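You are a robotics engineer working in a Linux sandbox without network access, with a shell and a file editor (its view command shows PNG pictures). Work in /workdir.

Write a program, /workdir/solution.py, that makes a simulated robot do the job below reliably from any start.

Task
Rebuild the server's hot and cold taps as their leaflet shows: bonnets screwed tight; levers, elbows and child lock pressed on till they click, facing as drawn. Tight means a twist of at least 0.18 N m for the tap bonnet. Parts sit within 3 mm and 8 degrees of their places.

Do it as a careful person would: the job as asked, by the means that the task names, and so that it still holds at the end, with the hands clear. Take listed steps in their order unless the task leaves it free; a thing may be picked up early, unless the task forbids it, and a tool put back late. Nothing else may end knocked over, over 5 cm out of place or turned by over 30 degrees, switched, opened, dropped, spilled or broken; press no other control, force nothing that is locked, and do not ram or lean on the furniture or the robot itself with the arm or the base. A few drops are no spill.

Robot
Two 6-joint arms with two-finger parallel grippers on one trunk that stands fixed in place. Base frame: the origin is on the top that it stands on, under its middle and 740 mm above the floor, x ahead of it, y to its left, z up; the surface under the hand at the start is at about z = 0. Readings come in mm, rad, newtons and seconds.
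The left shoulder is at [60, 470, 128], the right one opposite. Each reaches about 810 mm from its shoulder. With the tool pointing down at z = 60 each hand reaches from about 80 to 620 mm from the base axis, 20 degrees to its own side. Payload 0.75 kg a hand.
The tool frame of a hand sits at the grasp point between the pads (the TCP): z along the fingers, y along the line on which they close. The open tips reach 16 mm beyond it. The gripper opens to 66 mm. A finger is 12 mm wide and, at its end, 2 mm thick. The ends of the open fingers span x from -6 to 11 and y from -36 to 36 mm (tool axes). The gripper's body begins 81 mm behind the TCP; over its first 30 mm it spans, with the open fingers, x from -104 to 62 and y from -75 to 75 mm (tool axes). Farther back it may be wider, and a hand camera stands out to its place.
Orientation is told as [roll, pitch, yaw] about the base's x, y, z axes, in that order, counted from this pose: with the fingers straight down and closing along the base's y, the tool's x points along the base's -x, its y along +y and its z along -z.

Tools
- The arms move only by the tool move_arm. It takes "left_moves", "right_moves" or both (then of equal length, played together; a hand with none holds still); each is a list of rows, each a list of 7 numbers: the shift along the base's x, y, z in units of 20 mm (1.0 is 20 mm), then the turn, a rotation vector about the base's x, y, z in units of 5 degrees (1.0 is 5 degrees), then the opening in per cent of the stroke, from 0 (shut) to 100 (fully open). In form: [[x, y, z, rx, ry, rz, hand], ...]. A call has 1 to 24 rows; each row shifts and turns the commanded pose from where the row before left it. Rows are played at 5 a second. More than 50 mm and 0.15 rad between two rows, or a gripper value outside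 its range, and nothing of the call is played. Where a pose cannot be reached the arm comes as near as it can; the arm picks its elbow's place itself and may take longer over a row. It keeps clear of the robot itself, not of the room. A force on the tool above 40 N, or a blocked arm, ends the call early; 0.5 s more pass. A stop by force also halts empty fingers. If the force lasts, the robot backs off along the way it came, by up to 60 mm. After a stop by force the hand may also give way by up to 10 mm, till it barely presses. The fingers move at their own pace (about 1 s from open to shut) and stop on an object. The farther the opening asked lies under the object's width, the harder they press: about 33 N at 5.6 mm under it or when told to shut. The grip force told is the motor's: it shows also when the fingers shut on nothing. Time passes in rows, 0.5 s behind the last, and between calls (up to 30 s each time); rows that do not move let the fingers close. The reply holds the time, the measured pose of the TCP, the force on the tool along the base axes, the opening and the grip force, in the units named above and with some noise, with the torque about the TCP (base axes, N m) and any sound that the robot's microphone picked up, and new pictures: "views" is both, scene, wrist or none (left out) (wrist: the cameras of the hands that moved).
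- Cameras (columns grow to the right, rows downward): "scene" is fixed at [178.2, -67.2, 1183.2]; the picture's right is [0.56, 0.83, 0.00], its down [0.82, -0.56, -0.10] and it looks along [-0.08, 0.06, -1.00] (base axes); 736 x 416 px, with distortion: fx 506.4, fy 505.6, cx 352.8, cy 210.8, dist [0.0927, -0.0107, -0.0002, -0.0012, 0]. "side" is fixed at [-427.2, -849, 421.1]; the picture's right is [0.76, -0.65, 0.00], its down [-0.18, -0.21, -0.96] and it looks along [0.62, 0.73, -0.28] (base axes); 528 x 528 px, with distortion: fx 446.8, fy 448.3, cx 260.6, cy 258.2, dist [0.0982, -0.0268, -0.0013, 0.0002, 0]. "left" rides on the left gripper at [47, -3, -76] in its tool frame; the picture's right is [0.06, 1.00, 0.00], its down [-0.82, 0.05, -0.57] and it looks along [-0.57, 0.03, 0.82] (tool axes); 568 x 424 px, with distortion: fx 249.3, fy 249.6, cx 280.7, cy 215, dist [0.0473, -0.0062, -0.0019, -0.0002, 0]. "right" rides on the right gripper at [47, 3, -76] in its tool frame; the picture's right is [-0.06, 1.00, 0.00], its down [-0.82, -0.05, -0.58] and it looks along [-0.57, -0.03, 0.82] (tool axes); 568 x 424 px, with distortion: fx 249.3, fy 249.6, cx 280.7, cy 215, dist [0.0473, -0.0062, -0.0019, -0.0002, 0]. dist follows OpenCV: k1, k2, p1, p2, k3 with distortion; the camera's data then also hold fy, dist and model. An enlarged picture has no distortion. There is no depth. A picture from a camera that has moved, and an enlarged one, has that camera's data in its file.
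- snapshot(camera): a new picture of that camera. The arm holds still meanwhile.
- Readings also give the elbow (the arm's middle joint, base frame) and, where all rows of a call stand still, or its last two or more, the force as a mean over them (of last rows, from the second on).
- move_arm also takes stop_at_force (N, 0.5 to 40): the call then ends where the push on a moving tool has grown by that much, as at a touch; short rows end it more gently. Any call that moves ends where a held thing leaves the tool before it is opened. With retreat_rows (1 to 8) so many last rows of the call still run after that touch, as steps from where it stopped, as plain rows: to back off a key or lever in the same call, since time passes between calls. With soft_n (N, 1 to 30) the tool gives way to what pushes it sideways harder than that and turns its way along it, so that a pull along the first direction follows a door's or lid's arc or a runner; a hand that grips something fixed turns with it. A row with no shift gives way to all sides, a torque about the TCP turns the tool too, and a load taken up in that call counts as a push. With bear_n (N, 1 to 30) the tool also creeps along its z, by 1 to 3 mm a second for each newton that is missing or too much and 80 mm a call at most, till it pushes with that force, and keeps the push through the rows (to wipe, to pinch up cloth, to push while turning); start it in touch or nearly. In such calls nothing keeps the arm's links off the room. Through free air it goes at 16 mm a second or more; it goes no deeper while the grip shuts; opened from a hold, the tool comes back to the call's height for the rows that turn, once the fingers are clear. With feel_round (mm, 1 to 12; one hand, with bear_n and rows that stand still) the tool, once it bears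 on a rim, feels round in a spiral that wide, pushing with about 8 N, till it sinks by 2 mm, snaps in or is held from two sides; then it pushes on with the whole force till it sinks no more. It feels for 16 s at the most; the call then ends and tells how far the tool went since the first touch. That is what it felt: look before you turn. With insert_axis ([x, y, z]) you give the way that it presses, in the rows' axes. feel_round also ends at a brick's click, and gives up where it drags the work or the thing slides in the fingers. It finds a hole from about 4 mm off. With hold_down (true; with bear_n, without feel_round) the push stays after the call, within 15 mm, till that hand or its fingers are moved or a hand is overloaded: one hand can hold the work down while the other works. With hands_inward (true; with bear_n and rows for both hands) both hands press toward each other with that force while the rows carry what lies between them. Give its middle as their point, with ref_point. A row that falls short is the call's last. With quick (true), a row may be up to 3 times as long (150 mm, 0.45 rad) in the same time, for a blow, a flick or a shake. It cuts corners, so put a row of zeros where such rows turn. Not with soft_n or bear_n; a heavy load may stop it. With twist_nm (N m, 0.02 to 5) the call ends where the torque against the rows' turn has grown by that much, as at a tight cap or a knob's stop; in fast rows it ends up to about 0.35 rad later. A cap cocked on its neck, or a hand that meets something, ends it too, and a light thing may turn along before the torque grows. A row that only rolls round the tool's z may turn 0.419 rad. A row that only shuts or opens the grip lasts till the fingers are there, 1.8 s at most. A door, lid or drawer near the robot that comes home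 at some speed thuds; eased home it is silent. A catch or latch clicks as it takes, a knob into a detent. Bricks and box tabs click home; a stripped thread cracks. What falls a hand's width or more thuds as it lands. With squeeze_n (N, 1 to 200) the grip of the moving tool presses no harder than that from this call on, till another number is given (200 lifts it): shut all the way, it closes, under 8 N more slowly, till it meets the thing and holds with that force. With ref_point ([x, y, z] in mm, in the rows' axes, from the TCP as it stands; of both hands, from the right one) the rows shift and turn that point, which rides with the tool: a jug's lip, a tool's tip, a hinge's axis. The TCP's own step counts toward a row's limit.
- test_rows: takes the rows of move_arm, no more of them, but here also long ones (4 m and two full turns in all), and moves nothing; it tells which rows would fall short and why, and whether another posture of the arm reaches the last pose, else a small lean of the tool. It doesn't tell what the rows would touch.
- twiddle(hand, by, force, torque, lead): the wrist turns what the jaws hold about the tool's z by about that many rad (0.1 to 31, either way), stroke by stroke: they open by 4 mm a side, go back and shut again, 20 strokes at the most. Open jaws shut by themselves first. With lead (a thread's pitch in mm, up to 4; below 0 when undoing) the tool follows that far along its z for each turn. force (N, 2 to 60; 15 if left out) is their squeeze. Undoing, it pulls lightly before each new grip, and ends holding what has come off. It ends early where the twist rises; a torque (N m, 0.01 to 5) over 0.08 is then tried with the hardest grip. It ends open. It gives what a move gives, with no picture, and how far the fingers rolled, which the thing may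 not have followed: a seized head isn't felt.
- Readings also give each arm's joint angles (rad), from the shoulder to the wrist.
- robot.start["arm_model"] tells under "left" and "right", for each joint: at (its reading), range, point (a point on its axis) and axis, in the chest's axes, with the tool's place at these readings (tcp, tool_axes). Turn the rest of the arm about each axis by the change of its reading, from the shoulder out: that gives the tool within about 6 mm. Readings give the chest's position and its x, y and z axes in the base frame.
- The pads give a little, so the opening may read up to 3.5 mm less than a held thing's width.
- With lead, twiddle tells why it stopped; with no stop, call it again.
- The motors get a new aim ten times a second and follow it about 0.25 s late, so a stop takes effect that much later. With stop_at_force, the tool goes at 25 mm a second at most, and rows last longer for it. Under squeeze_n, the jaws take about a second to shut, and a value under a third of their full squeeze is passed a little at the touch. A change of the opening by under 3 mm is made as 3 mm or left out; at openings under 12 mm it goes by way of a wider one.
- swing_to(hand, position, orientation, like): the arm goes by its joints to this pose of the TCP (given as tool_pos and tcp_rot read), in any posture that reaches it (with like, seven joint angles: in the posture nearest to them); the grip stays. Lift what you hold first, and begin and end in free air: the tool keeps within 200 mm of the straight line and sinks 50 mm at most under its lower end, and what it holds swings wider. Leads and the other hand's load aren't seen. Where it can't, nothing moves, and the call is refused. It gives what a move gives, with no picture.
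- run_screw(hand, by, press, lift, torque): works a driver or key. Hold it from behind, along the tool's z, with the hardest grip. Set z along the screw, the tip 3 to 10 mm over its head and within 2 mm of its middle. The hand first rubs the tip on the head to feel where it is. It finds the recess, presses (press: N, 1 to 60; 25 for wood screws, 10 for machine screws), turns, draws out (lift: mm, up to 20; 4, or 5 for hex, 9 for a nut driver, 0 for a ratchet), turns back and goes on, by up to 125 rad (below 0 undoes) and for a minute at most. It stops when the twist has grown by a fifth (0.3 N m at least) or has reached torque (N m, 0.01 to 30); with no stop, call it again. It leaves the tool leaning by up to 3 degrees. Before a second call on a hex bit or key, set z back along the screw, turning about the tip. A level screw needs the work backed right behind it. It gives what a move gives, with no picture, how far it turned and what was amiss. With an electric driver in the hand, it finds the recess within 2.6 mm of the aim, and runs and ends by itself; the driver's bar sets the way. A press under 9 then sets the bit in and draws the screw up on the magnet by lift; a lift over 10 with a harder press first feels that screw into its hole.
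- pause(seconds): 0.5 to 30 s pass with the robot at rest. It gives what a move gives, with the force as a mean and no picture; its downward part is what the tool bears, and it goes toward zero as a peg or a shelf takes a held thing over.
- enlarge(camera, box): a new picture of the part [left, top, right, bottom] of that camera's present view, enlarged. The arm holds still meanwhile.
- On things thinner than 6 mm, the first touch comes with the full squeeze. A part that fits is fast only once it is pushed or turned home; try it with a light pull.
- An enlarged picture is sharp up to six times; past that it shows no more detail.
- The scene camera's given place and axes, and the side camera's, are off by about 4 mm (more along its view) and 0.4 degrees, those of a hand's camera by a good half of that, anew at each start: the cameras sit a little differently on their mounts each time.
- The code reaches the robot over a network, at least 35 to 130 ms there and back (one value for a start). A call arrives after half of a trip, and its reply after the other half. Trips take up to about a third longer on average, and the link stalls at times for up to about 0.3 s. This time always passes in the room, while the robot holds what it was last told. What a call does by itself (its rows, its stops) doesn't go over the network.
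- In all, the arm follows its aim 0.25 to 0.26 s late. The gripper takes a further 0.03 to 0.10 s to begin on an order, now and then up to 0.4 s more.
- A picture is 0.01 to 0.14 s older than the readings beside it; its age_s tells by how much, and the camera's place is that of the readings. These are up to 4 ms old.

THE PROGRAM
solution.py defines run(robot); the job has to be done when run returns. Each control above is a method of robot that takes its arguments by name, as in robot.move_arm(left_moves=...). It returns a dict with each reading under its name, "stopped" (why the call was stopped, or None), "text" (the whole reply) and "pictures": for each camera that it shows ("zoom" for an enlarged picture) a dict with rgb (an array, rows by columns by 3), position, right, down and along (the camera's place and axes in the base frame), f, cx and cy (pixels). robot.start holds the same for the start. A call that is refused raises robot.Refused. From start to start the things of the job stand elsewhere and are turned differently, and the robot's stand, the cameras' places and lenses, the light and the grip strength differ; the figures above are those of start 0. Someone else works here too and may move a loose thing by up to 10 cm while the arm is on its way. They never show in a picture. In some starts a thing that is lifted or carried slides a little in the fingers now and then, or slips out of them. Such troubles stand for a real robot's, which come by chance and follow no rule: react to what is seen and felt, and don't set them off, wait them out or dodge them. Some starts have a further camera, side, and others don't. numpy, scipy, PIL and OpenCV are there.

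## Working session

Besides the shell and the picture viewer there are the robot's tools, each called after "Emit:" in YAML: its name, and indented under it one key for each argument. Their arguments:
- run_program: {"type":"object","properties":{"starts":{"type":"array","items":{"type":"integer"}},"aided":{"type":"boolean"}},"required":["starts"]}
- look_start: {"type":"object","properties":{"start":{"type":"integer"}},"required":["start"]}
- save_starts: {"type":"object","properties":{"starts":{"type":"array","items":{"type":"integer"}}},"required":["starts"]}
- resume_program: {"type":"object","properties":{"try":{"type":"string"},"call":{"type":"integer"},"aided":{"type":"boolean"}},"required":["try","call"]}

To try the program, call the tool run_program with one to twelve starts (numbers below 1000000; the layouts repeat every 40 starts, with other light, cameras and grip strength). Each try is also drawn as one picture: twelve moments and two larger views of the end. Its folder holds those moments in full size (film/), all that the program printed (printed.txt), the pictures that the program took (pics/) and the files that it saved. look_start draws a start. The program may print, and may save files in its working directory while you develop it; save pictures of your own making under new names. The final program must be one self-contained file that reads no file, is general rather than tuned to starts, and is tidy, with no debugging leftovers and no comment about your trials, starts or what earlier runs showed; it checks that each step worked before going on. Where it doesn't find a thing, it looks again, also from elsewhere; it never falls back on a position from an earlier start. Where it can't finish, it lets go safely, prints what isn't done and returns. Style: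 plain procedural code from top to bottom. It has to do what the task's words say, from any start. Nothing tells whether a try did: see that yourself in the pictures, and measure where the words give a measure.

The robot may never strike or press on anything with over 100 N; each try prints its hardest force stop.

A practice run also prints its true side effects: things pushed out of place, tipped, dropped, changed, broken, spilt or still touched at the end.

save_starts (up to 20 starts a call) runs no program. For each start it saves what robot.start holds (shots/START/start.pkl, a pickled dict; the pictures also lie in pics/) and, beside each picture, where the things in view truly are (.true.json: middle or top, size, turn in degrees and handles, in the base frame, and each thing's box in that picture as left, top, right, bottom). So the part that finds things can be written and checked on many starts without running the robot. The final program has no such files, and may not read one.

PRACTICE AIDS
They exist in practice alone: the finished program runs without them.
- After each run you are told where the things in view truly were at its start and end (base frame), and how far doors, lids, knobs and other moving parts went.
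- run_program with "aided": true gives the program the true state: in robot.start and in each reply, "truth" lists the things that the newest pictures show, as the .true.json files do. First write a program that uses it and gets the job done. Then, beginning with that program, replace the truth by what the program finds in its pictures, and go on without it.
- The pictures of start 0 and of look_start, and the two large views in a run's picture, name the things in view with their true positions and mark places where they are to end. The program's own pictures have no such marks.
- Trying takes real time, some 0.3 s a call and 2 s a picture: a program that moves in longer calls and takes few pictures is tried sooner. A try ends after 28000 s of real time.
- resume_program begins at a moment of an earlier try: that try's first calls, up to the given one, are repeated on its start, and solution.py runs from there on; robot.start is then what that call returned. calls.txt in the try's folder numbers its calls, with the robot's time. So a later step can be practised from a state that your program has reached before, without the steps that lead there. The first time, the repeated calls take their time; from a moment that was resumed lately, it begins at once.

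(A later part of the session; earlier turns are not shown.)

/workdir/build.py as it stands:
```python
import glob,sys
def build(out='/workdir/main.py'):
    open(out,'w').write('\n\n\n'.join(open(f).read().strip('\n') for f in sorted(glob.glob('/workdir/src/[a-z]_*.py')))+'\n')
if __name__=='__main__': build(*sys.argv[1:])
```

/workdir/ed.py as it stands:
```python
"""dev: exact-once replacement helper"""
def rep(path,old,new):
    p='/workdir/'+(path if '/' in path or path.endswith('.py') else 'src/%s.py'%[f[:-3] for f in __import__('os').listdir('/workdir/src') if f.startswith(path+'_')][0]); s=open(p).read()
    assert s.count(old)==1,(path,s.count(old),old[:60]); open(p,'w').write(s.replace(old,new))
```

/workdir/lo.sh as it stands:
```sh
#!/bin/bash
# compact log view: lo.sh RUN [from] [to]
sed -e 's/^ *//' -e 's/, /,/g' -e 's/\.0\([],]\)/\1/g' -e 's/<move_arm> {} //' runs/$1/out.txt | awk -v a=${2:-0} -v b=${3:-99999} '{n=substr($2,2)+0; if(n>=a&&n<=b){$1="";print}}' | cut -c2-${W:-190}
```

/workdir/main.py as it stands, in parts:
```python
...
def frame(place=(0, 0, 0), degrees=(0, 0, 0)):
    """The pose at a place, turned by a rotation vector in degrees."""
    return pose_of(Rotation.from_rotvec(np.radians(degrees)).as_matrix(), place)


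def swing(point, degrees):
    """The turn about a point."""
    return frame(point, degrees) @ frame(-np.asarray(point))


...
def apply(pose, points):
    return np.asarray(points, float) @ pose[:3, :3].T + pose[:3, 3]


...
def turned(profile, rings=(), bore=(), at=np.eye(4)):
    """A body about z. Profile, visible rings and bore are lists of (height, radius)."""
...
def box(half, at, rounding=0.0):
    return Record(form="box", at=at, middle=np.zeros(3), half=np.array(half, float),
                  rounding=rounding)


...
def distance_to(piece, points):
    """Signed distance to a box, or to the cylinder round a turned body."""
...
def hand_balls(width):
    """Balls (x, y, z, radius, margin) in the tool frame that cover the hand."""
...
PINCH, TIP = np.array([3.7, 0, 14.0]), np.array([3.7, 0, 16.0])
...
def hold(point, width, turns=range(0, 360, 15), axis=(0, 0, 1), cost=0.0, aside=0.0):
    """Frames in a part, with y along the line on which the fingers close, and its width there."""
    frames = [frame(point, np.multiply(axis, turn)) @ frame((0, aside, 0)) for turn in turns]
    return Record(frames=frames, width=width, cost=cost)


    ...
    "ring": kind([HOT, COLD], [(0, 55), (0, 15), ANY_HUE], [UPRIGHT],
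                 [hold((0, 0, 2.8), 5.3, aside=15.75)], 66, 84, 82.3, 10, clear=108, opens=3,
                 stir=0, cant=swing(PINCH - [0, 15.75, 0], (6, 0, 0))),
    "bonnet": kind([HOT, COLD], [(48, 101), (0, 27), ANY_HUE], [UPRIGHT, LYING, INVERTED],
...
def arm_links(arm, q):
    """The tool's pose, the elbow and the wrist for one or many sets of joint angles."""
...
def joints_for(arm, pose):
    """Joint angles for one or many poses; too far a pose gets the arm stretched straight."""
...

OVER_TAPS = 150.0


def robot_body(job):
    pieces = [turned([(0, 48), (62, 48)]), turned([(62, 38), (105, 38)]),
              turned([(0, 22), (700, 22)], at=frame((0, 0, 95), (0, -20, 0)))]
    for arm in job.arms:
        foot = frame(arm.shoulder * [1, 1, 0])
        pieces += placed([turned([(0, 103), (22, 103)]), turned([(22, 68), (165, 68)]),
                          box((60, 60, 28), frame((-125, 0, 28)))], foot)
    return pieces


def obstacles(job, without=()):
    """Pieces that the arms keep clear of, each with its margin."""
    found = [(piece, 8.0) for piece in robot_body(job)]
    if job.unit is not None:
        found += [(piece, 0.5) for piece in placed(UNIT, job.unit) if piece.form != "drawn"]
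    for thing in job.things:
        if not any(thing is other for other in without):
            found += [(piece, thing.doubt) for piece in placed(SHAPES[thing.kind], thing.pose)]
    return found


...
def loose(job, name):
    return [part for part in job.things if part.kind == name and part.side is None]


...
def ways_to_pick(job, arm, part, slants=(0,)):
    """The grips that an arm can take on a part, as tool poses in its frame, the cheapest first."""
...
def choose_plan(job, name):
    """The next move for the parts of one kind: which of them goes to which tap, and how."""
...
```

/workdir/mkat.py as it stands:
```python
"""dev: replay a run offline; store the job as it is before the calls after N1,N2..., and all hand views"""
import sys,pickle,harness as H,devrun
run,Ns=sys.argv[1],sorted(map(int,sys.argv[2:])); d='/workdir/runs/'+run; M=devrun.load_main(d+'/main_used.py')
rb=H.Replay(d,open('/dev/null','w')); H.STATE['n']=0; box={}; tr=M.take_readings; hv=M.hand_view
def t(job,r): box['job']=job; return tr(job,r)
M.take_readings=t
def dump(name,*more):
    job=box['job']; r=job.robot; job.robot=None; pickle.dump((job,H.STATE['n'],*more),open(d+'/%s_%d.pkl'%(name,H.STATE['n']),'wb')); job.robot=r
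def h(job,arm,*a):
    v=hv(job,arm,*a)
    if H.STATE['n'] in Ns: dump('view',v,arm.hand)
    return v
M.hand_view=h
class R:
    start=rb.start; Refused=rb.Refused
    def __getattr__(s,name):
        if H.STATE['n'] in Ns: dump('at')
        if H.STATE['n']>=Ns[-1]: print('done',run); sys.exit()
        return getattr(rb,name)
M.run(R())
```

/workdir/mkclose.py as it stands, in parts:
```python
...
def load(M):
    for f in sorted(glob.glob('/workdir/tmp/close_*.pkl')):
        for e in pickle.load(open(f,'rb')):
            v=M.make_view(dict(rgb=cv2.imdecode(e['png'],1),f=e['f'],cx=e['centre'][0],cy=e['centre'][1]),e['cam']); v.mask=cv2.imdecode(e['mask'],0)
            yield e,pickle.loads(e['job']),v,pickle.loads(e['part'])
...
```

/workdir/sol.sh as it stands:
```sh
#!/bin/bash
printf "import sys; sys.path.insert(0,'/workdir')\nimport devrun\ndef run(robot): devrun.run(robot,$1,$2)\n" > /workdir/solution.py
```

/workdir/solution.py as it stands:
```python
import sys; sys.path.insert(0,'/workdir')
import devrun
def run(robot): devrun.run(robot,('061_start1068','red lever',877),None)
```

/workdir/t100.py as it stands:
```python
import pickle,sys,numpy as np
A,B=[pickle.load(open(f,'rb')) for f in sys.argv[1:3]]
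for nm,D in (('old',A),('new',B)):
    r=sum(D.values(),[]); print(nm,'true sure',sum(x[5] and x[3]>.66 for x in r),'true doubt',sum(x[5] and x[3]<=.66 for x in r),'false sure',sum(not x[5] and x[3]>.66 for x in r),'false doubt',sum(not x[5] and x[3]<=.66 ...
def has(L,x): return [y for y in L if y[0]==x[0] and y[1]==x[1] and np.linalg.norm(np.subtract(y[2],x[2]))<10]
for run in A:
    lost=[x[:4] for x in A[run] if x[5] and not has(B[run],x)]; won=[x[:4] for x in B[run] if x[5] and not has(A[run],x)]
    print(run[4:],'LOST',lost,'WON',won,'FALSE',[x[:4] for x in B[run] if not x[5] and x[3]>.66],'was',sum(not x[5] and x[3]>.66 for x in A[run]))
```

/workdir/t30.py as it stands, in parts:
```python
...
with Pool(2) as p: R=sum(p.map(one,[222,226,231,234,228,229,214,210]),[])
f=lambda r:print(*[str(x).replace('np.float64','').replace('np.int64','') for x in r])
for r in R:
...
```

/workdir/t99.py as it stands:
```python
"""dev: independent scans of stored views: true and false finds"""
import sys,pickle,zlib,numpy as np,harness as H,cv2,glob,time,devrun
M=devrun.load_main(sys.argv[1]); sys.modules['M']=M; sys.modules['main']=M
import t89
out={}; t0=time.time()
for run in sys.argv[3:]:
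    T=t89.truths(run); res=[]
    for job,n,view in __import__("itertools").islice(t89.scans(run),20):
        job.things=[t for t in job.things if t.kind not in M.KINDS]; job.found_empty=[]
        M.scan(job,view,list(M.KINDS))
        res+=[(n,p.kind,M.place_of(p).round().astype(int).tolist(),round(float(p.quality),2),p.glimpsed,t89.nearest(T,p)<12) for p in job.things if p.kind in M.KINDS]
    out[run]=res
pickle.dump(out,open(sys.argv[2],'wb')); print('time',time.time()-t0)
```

```bash
cd /workdir && W=190 ./lo.sh 061_start1069 290 420; grep -h "meet the robot" runs/05[3579]_*/out.txt runs/061_*/out.txt | wc -l;  grep -c "meet the robot" runs/05[3579]_*/out.txt runs/061_*/out.txt | grep -v ":0"
```

```text
#290 grip w4.1 f10.1 miss [0.6,0.5]
#293 held q0.83 w4.3 d [-0.6,0.3,0.4] [0,0,0] pic55
#295 heard: thud | stopped in row 16 (right hand): the held thing left the tool [cmd=meas]
#296 NOT HELD q0.25 w0.0 d [-0,0,0] [0,0,0] pic56 TRUE [192,38] z[66,71] yaw-109 tilt0
#296 PUT BACK ring
#301 MOVE FAILED
#301 STRAYS ring
#307 INSPECT ring -1 False q1.00 col0.00 [0,0,0] tilt0 turn0 us q0.80 [0.1,0.3,0.7] pic57 TRUE [192,38] z[66,71] yaw-109 tilt0
#310 closer ring[268,-334,21] q1.00 -> [] pic58
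#310 STRAYS ring
#316 INSPECT ring -1 False q1.00 col0.00 [0,0,0] tilt0 turn0 us q0.86 [-0.5,0.6,0.7] pic59 TRUE [192,38] z[66,71] yaw-109 tilt0
#334 SEARCHED ['ring'] missing [] ['ring[190,-474,2] q0.76']
#337 closer ring[190,-474,2] q0.76 -> ['ring[187,-473,3] q0.93n'] pic60
#337 == ring[187,-473,3] q0.93n side -1 right cost 5.2 2.7 sort [0,0,0] q [0.1,-0.5,2.8,-0,0.8,0.6]
#339 right hand out of reach,approached as far as the arm can: row 8 (row 8: the arm would meet the robot's body; short by 8.0 mm and 0.0 rad)
#341 MOVE FAILED
#344 closer ring[187,-473,3] q0.93 -> ['ring[187,-473,3] q0.91n'] pic61
#344 == ring[187,-473,3] q0.91n side -1 right cost 7.8 3.5 sort [0,8,0] q [0.1,-0.4,2.7,0,0.9,0.1]
#347 look True q0.77 col0.96 d [-0.2,-0.6,0.1] pic62
#348 right hand out of reach,approached as far as the arm can: row 7 (row 7: the arm would meet the robot's body; short by 6.0 mm and 0.0 rad)
#350 MOVE FAILED
#353 closer ring[187,-473,3] q0.91 -> ['ring[187,-473,3] q0.93n'] pic63
#353 == ring[187,-473,3] q0.93n side -1 right cost 9.1 4.9 sort [0,-8,0] q [0,-0.4,2.7,-0.1,0.9,2.5]
#355 right hand out of reach,approached as far as the arm can: row 22 (row 22: the arm would meet the robot's body; short by 7.0 mm and 0.0 rad)
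#357 MOVE FAILED
#360 closer ring[187,-473,3] q0.93 -> ['ring[187,-473,3] q0.91n'] pic64
#360 == ring[187,-473,3] q0.91n side -1 right cost 10.1 5.8 sort [0,8,0] q [-0.1,-0.4,2.7,0.1,0.9,0.8]
#362 right hand out of reach,approached as far as the arm can: row 8 (row 8: the arm would meet the robot's body; short by 7.0 mm and 0.0 rad)
#364 MOVE FAILED
#367 closer ring[187,-473,3] q0.91 -> ['ring[187,-473,3] q0.90n'] pic65
#367 == ring[187,-473,3] q0.90n side -1 right cost 13.1 7.0 sort [0,15,0] q [0.2,-0.3,2.7,-0.1,1,-0.2]
#369 right hand out of reach,approached as far as the arm can: row 11 (row 11: the arm would meet the robot's body; short by 7.0 mm and 0.0 rad)
#371 MOVE FAILED
#374 closer ring[187,-473,3] q0.90 -> ['ring[187,-473,3] q0.93n'] pic66
#374 == ring[187,-473,3] q0.93n side -1 right cost 25.2 22.7 sort [0,0,0] q [0.1,-0.5,2.8,-0,0.8,0.6]
#376 right hand out of reach,approached as far as the arm can: row 8 (row 8: the arm would meet the robot's body; short by 5.0 mm and 0.0 rad)
#378 MOVE FAILED
#381 closer ring[187,-473,3] q0.93 -> ['ring[187,-472,3] q0.90n'] pic67
#381 == ring[187,-472,3] q0.90n side -1 right cost 27.7 23.4 sort [0,8,0] q [0.1,-0.4,2.7,0,0.9,0.1]
#384 look True q0.79 col0.97 d [-0.7,-0.6,-0.1] pic68
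#385 right hand out of reach,approached as far as the arm can: row 9 (row 9: the arm would meet the robot's body; short by 6.0 mm and 0.0 rad)
#387 MOVE FAILED
#390 closer ring[187,-473,3] q0.90 -> ['ring[187,-473,3] q0.93n'] pic69
#390 == ring[187,-473,3] q0.93n side -1 right cost 29.3 25.0 sort [0,-8,0] q [0,-0.4,2.7,-0.1,0.9,2.5]
#392 right hand out of reach,approached as far as the arm can: row 23 (row 23: the arm would meet the robot's body; short by 6.0 mm and 0.0 rad)
#394 MOVE FAILED
#397 closer ring[187,-473,3] q0.93 -> ['ring[187,-473,3] q0.90n'] pic70
#397 == ring[187,-473,3] q0.90n side -1 right cost 30.3 26.0 sort [0,8,0] q [-0.1,-0.4,2.7,0.1,0.9,0.8]
#399 right hand out of reach,approached as far as the arm can: row 8 (row 8: the arm would meet the robot's body; short by 6.0 mm and 0.0 rad)
#401 MOVE FAILED
#404 closer ring[187,-473,3] q0.90 -> ['ring[187,-473,3] q0.90n'] pic71
#404 == ring[187,-473,3] q0.90n side -1 right cost 33.4 27.2 sort [0,15,0] q [0.2,-0.3,2.7,-0.1,1,-0.2]
#406 right hand out of reach,approached as far as the arm can: row 12 (row 12: the arm would meet the robot's body; short by 12.0 mm and 0.0 rad)
#408 MOVE FAILED
#411 closer ring[187,-473,3] q0.90 -> ['ring[187,-473,3] q0.93n'] pic72
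#411 == ring[187,-473,3] q0.93n side -1 right cost 45.2 42.8 sort [0,0,0] q [0.1,-0.5,2.8,-0,0.8,0.6]
#413 right hand out of reach,approached as far as the arm can: row 8 (row 8: the arm would meet the robot's body; short by 4.0 mm and 0.0 rad)
#415 MOVE FAILED
#418 closer ring[187,-473,3] q0.93 -> ['ring[187,-472,3] q0.90n'] pic73
#418 == ring[187,-472,3] q0.90n side -1 right cost 47.9 43.6 sort [0,8,0] q [0.1,-0.4,2.7,0,0.9,0.1]
50
runs/053_start1025/out.txt:3
runs/055_start1043/out.txt:2
runs/055_start1048/out.txt:1
runs/057_start1055/out.txt:1
runs/057_start1056/out.txt:2
runs/057_start1060/out.txt:2
runs/059_start1055/out.txt:1
runs/061_start1069/out.txt:21
runs/061_start1075/out.txt:17
```

```bash
cd /workdir && (./py mkat.py 061_start1069 337 > tmp/m1.txt 2>&1 &) ; ./py mkat.py 061_start1075 177 178 179 184 2>&1 | tail -1; sleep 5; cat tmp/m1.txt; sed -n 174,185p runs/061_start1075/calls.txt; ls runs/061_start1075/*.pkl runs/061_start1069/at*; cat exp22.py 2>/dev/null | head -50
```

```text
done 061_start1075
174 368.8 s swing_to
175 374.4 s move_arm
176 379.2 s move_arm
177 379.3 s enlarge
178 381.1 s swing_to
179 383.5 s move_arm
180 384.3 s swing_to
181 388.6 s move_arm
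182 388.7 s enlarge
183 391.1 s swing_to
184 392.1 s move_arm
185 392.9 s swing_to
runs/061_start1075/at_177.pkl
runs/061_start1075/at_178.pkl
runs/061_start1075/at_179.pkl
runs/061_start1075/at_184.pkl
runs/061_start1075/calls.pkl
runs/061_start1075/held.pkl
runs/061_start1075/scans.pkl
runs/061_start1075/view_177.pkl
"""dev: probe the robot's own self-collision limit with test_rows"""
import sys; sys.path.insert(0,'/workdir')
import numpy as np, pickle, re, devrun
from scipy.spatial.transform import Rotation as R
def run(robot):
    M=devrun.load_main('/workdir/main.py'); arm=M.make_arm(robot.start,'right')
    job=M.Record(robot=robot,arms=[M.make_arm(robot.start,'left'),arm],clicks=0); M.take_readings(job,robot.start); M.renew_order(job,arm)
    rng=np.random.default_rng(0); out=[]
    def rows(poses,w):
        last=arm.order; rr=[]
        for p in poses:
            rr.append([float(x) for x in np.r_[(p[:3,3]-last[:3,3])/20,np.degrees(R.from_matrix(p[:3,:3]@last[:3,:3].T).as_rotvec())/5,w]]); last=p
        return rr
    def probe(tag,poses):
        q0=M.joints_for(arm,arm.order); q1=M.joints_for(arm,poses[0])
        if not M.in_range(arm,q1): return
        lead=M.tool_pose(arm,np.linspace(q0,q1,5)[1:-1])
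        r=robot.test_rows(right_moves=rows(list(lead)+list(poses),50.)); out.append((tag,np.array(poses),r['text']))
        if len(out)<4: print(r['text'])
    for i in range(330):
        yaw=rng.uniform(-0.3,1.9); d=np.array([np.cos(yaw),np.sin(yaw),0]); z=rng.choice([15,15,40,70,110,170,250])
        lean=rng.uniform(-45,45); side=rng.choice([0,1])*rng.uniform(-45,45); roll=rng.uniform(-150,150)
        ax=R.from_rotvec(d*np.radians(side)).as_matrix()@R.from_rotvec(np.cross(d,[0,0,1])*np.radians(lean)).as_matrix()@R.from_rotvec([0,0,yaw+np.radians(roll)]).as_matrix()@M.FINGERS_DOWN
        r0=260+150*max(np.sin(np.radians(lean)),-0.5)
        probe(('shoulder',yaw,z,lean,side,roll),[M.pose_of(ax,arm.shoulder*[1,1,0]+d*r+[0,0,z]) for r in r0-9*np.arange(21)])
    for i in range(150):
        t=np.array([rng.uniform(-160,100),0,rng.choice([20,60,120,200,300])]); d=M.unit((t-arm.shoulder)*[1,1,0]); yaw=np.arctan2(d[1],d[0])
        lean=rng.uniform(-30,45); roll=rng.uniform(-150,150)
        ax=R.from_rotvec(np.cross(d,[0,0,1])*np.radians(lean)).as_matrix()@R.from_rotvec([0,0,yaw+np.radians(roll)]).as_matrix()@M.FINGERS_DOWN
        probe(('mast',yaw,t[2],lean,0,roll),[M.pose_of(ax,t-d*r) for r in 200-10*np.arange(21)])
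    pickle.dump((out,robot.start),open('probe.pkl','wb')); print(len(out))ls: cannot access 'runs/061_start1069/at*': No such file or directory
```

```bash
cd /workdir && cat > t105.py <<'EOF'
"""dev: where the left arm met the mast in 1075"""
import sys,pickle,numpy as np,main as M
sys.modules['M']=M; np.set_printoptions(precision=2,suppress=True)
for n in (178,179,184):
    job,_=pickle.load(open('runs/061_start1075/at_%d.pkl'%n,'rb')); arm=job.arms[0]
    pose,e,w=M.arm_links(arm,arm.q); b=M.hand_balls(arm.width); c=M.apply(pose,b[:,:3])
    d=[(M.distance_to(p,c)-b[:,3]-b[:,4]) for p in M.robot_body(job)[:3]]
    print(n,arm.q,pose[:3,3].round(),'wrist',w.round(),[(round(x.min()),b[x.argmin(),:3].round().tolist()) for x in d],[round(M.distance_to(p,np.linspace(w,e,9)).min()-48) for p in M.robot_body(job)[:3]])
EOF
./py t105.py; cat tmp/m1.txt;  ls runs/061_start1069/at*; ls runs/062*/; ls t9[0-9].py; grep -l probe.pkl *.py
```

```text
178 [-1.87 -0.01  1.85  0.01  1.04  0.51] [-57.  90. 158.] wrist [-43. 140. 350.] [(87, [8.0, 34.0, 15.0]), (53, [4.0, 34.0, 15.0]), (21, [-92.0, 8.0, -110.0])] [257, 220, 78]
179 [-1.87 -0.    1.63  0.01  1.25  0.51] [-61.  77. 219.] wrist [-46. 128. 412.] [(146, [8.0, 34.0, 15.0]), (105, [8.0, 34.0, 15.0]), (0, [-92.0, 8.0, -110.0])] [313, 274, 73]
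184 [-1.87 -0.    1.62  0.01  1.25  0.51] [-61.  76. 221.] wrist [-46. 127. 413.] [(147, [8.0, 34.0, 15.0]), (106, [8.0, 34.0, 15.0]), (-1, [-92.0, 8.0, -110.0])] [314, 275, 73]
done 061_start1069
runs/061_start1069/at_337.pkl
calls.txt
film
film.png
pics
printed.txt
probe.pkl
solution.py
t90.py
t91.py
t92.py
t93.py
t94.py
t95.py
t96.py
t97.py
t98.py
t99.py
exp22.py
t95.py
t96.py
t97.py
```

```bash
cd /workdir && cat > tmp/e.py <<'EOF'
from ed import rep
rep('e','''OVER_TAPS = 150.0
''','''OVER_TAPS = 150.0
MAST = frame((0, 0, 95), (0, -20, 0))
''')
rep('e','''              turned([(0, 22), (700, 22)], at=frame((0, 0, 95), (0, -20, 0)))]
''','''              turned([(0, 22), (700, 22)], at=MAST)]
''')
rep('e','''    """Pieces that the arms keep clear of, each with its margin."""
    found = [(piece, 8.0) for piece in robot_body(job)]
''','''    """Pieces that the arms keep clear of, each with its margin. The robot refuses to go near its
    shoulders' feet, and there is no way up from under its leaning mast."""
    found = [(piece, 8.0) for piece in robot_body(job)]
    found += [(turned([(0, 108), (75, 108)], at=frame(arm.shoulder * [1, 1, 0])), 8.0)
              for arm in job.arms]
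    found += [(box((150, 22, 350), MAST @ frame((-128, 0, 350))), 14.0)]
''')
rep('b','''                 [hold((0, 0, 2.8), 5.3, aside=15.75)], 66, 84, 82.3, 10, clear=108, opens=3,
                 stir=0, cant=swing(PINCH - [0, 15.75, 0], (6, 0, 0))),''','''                 [hold((0, 0, 2.8), 5.3, aside=15.75), hold((0, 0, 4.2), 5.3, cost=3, aside=15.75)],
                 66, 84, 82.3, 10, clear=108, opens=3, stir=0,
                 cant=swing(PINCH - [0, 15.75, 0], (6, 0, 0))),''')
EOF
./py tmp/e.py && python build.py && cat > t106.py <<'EOF'
"""dev: plans for the ring at the shoulder"""
import sys,pickle,numpy as np,main as M,time
sys.modules['M']=M; np.set_printoptions(precision=2,suppress=True)
job,_=pickle.load(open('runs/061_start1069/at_337.pkl','rb'))
ring=M.loose(job,'ring')[0]; arm=job.arms[1]; base=ring.pose.copy()
for r in (127,135,150,170,200):
    ring.pose=M.frame((r-127,0,0))@base; t0=time.time()
    p=M.choose_plan(job,'ring')
    print(r,[(w.sort,round(w.cost,1)) for w in M.ways_to_pick(job,arm,ring)[:3]], p and (round(p.cost,1),p.way.sort,p.target.side,M.joints_for(arm,ring.pose@p.way.grip)),round(time.time()-t0,1))
EOF
./py t106.py | sed 's/np.float64//g'
```

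```text
127 [((1, (22.5), 0), (5.2)), ((1, (22.5), 0), (5.2)), ((1, (30.0), 0), (5.3))] ((7.4), (1, (15.0), 0), -1, array([ 0.07, -0.25,  2.66,  0.02,  0.99,  0.06])) 3.9
135 [((0, (7.5), 0), (2.7)), ((0, (15.0), 0), (3.0)), ((0, (15.0), 0), (3.1))] ((6.4), (1, (15.0), 0), -1, array([-0.01, -0.21,  2.63,  0.07,  0.98,  0.2 ])) 3.9
150 [((0, (0.0), 0), (1.9)), ((0, (7.5), 0), (1.9)), ((0, (7.5), 0), (1.9))] ((4.3), (0, (0.0), 0), -1, array([ 0.06, -0.37,  2.72, -0.01,  0.78,  0.59])) 4.2
170 [((0, (0.0), 0), (1.5)), ((0, (0.0), 0), (1.5)), ((0, (7.5), 0), (1.5))] ((4.0), (0, (0.0), 0), -1, array([ 0.05, -0.29,  2.66, -0.01,  0.76,  0.58])) 0.4
200 [((0, (0.0), 0), (1.2)), ((0, (0.0), 0), (1.2)), ((0, (0.0), 0), (1.2))] ((3.7), (0, (0.0), 0), -1, array([ 0.06, -0.2 ,  2.58, -0.01,  0.76,  0.33])) 0.4
```

```bash
cd /workdir && ./sol.sh "('061_start1069','ring',337)" "'bonnet'"
```

```text
(no output)
```

Emit:
resume_program:
  try: "runs/061_start1069"
  call: 337
  aided: true

```text
start 1069: the program ran to its end; ended at 550 s after 32 calls; force stops 0; side effects: none; picture: runs/066_start1069/film.png
truly, at the start (base frame, mm): valve cup middle [297.0, 280.0, 10.0], turned -84.0 degrees; valve stem middle [277.0, -129.0, 26.0], turned -148.0 degrees; valve spring middle [358.0, 146.0, 8.0], turned 99.0 degrees; sealing ring middle [226.0, 289.0, 21.0], turned -93.0 degrees; valve cup middle [191.0, -406.0, 10.0], turned -167.0 degrees; valve stem middle [277.0, -172.0, 26.0], turned -105.0 degrees; valve spring middle [206.0, -171.0, 8.0], turned -81.0 degrees; sealing ring middle [263.0, -334.0, 21.0], turned -106.0 degrees; tap bonnet middle [337.0, -10.0, 12.0], turned 58.0 degrees; red tap lever middle [130.0, -265.0, 13.0], turned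 120.0 degrees; inlet elbow middle [14.0, 250.0, 8.0], turned 124.0 degrees; tap bonnet middle [353.0, -105.0, 12.0], turned -102.0 degrees; blue tap lever middle [27.0, 96.0, 10.0], turned -173.0 degrees; inlet elbow middle [50.0, -66.0, 8.0], turned 176.0 degrees; child lock button middle [-89.0, -215.0, 7.0], turned -162.0 degrees; tap leaflet middle [502.0, -67.0, 133.0], turned -86.0 degrees
truly, at the end (base frame, mm): valve cup middle [192.0, 37.0, 60.0], turned -110.0 degrees; valve stem middle [193.0, -59.0, 82.0], turned -148.0 degrees; valve spring middle [192.0, 39.0, 81.0], turned 84.0 degrees; sealing ring middle [192.0, 38.0, 69.0], turned -109.0 degrees; valve cup middle [192.0, -58.0, 60.0], turned -110.0 degrees; valve stem middle [192.0, 38.0, 82.0], turned -87.0 degrees; valve spring middle [192.0, -59.0, 81.0], turned -67.0 degrees; sealing ring middle [191.0, -58.0, 69.0], turned -28.0 degrees; tap bonnet middle [337.0, -10.0, 12.0], turned 58.0 degrees; red tap lever middle [130.0, -265.0, 13.0], turned 120.0 degrees; inlet elbow middle [14.0, 250.0, 8.0], turned 124.0 degrees; tap bonnet middle [353.0, -105.0, 12.0], turned -102.0 degrees; blue tap lever middle [27.0, 96.0, 10.0], turned -173.0 degrees; inlet elbow middle [50.0, -66.0, 8.0], turned 176.0 degrees; child lock button middle [-89.0, -215.0, 7.0], turned -162.0 degrees; tap parts block middle [277.0, -287.0, 10.0], turned -107.0 degrees
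None
```

```bash
cd /workdir && W=170 ./lo.sh 066_start1069
```

```text
#337 STEP ring cpu 1
#337 == ring[187,-473,3] q0.93n side -1 right cost 7.4 5.8 sort [1,15,0] q [0.1,-0.2,2.7,0,1,0.1]
#340 look True q0.79 col0.98 d [-0.1,-0.3,0.7] pic1
#342 look True q0.79 col0.98 d [-0.3,-0.1,-0.2] pic2
#344 grip w3.8 f8.7 miss [0.8,0.5]
#347 held q0.93 w3.8 d [-4.1,-0.2,1.2] [-3,-11,0] pic3
#351 held q0.87 w3.5 d [0.2,-0.2,-1.3] [2,0,1] pic4
#353 held q0.88 w3.5 d [-0,0,-0] [0,0,0] pic5
#355 held q0.90 w3.5 d [0,-0,-0.1] [0,0,0] pic6
#361 ring at [-0.1,0.3,0.8] lean 26 w3.5 us q0.92 [0,1.2,0.4]
#367 INSPECT ring -1 True q0.78 col0.99 [-0.7,0.5,-0.8] tilt0 turn0 us q0.83 [-0.7,0.2,0.8] pic7 TRUE [191,-58] z[66,71] yaw-28 tilt180
#367 STEP bonnet cpu 6
#367 ASSEMBLED None
#369 END cpu 6
```

```bash
cd /workdir && python - <<'EOF'
import pickle
print(list(pickle.load(open('/workdir/tmp/old1.pkl','rb')).keys()))
EOF
ls -la tmp/*.pkl | tail -12; awk 'length>100' main.py
```

```text
['061_start1079', '061_start1075', '061_start1067', '061_start1072', '061_start1074', '055_start1044', '061_start1070', '061_start1071', '061_start1073', '061_start1065']
-rw-r--r-- 1 agent agent   7716159 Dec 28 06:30 tmp/things202.pkl
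-rw-r--r-- 1 agent agent   7716614 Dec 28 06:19 tmp/things210.pkl
-rw-r--r-- 1 agent agent   7716387 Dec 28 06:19 tmp/things212.pkl
-rw-r--r-- 1 agent agent   7716150 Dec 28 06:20 tmp/things214.pkl
-rw-r--r-- 1 agent agent   7716157 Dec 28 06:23 tmp/things217.pkl
-rw-r--r-- 1 agent agent   7716378 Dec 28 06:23 tmp/things222.pkl
-rw-r--r-- 1 agent agent   7717069 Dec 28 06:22 tmp/things226.pkl
-rw-r--r-- 1 agent agent   7716383 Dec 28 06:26 tmp/things228.pkl
-rw-r--r-- 1 agent agent   7716382 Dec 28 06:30 tmp/things229.pkl
-rw-r--r-- 1 agent agent   7716158 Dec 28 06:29 tmp/things231.pkl
-rw-r--r-- 1 agent agent   7716163 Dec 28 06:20 tmp/things232.pkl
-rw-r--r-- 1 agent agent   7716160 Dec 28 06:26 tmp/things234.pkl
```

```bash
cd /workdir && (./py t99.py main.py tmp/newA.pkl 061_start1079 061_start1075 061_start1067 061_start1072 061_start1074 > tmp/rA.txt 2>&1 &) ; ./py t99.py main.py tmp/newB.pkl 055_start1044 061_start1070 061_start1071 061_start1073 061_start1065; sleep 45; cat tmp/rA.txt
```

```text
time 230.35151505470276
time 226.7940981388092
```

```bash
cd /workdir && python - <<'EOF'
import pickle
A=pickle.load(open('tmp/newA.pkl','rb')); A.update(pickle.load(open('tmp/newB.pkl','rb'))); pickle.dump(A,open('tmp/new15.pkl','wb'))
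EOF
./py t100.py tmp/old1.pkl tmp/new15.pkl | cut -c1-420
```

```text
old true sure 234 true doubt 8 false sure 2 false doubt 29
new true sure 241 true doubt 6 false sure 3 false doubt 40
start1079 LOST [] WON [] FALSE [] was 0
start1075 LOST [] WON [(42, 'elbow', [184, -90, 10], 0.86), (42, 'elbow', [198, 29, 10], 0.83)] FALSE [(57, 'stem', [329, -96, 30], 0.71)] was 0
start1067 LOST [] WON [] FALSE [] was 0
start1072 LOST [] WON [(47, 'cup', [446, 230, 10], 0.87)] FALSE [(42, 'elbow', [129, 211, 10], 0.84)] was 1
start1074 LOST [] WON [] FALSE [] was 0
start1044 LOST [(56, 'stem', [305, -1, 30], 0.53)] WON [] FALSE [] was 0
start1070 LOST [] WON [(39, 'elbow', [385, 66, 10], 0.86), (43, 'elbow', [385, 66, 10], 0.85)] FALSE [] was 0
start1071 LOST [] WON [] FALSE [(42, 'stem', [350, -168, 34], 0.7)] was 1
start1073 LOST [] WON [(45, 'elbow', [188, -160, 10], 0.88)] FALSE [] was 0
start1065 LOST [] WON [] FALSE [] was 0
```

```bash
cd /workdir && cp main.py good_066.py && ./sol.sh None None && df -h /workdir | tail -1
```

```text
/dev/vda        252G   46G   36G  57% /
```

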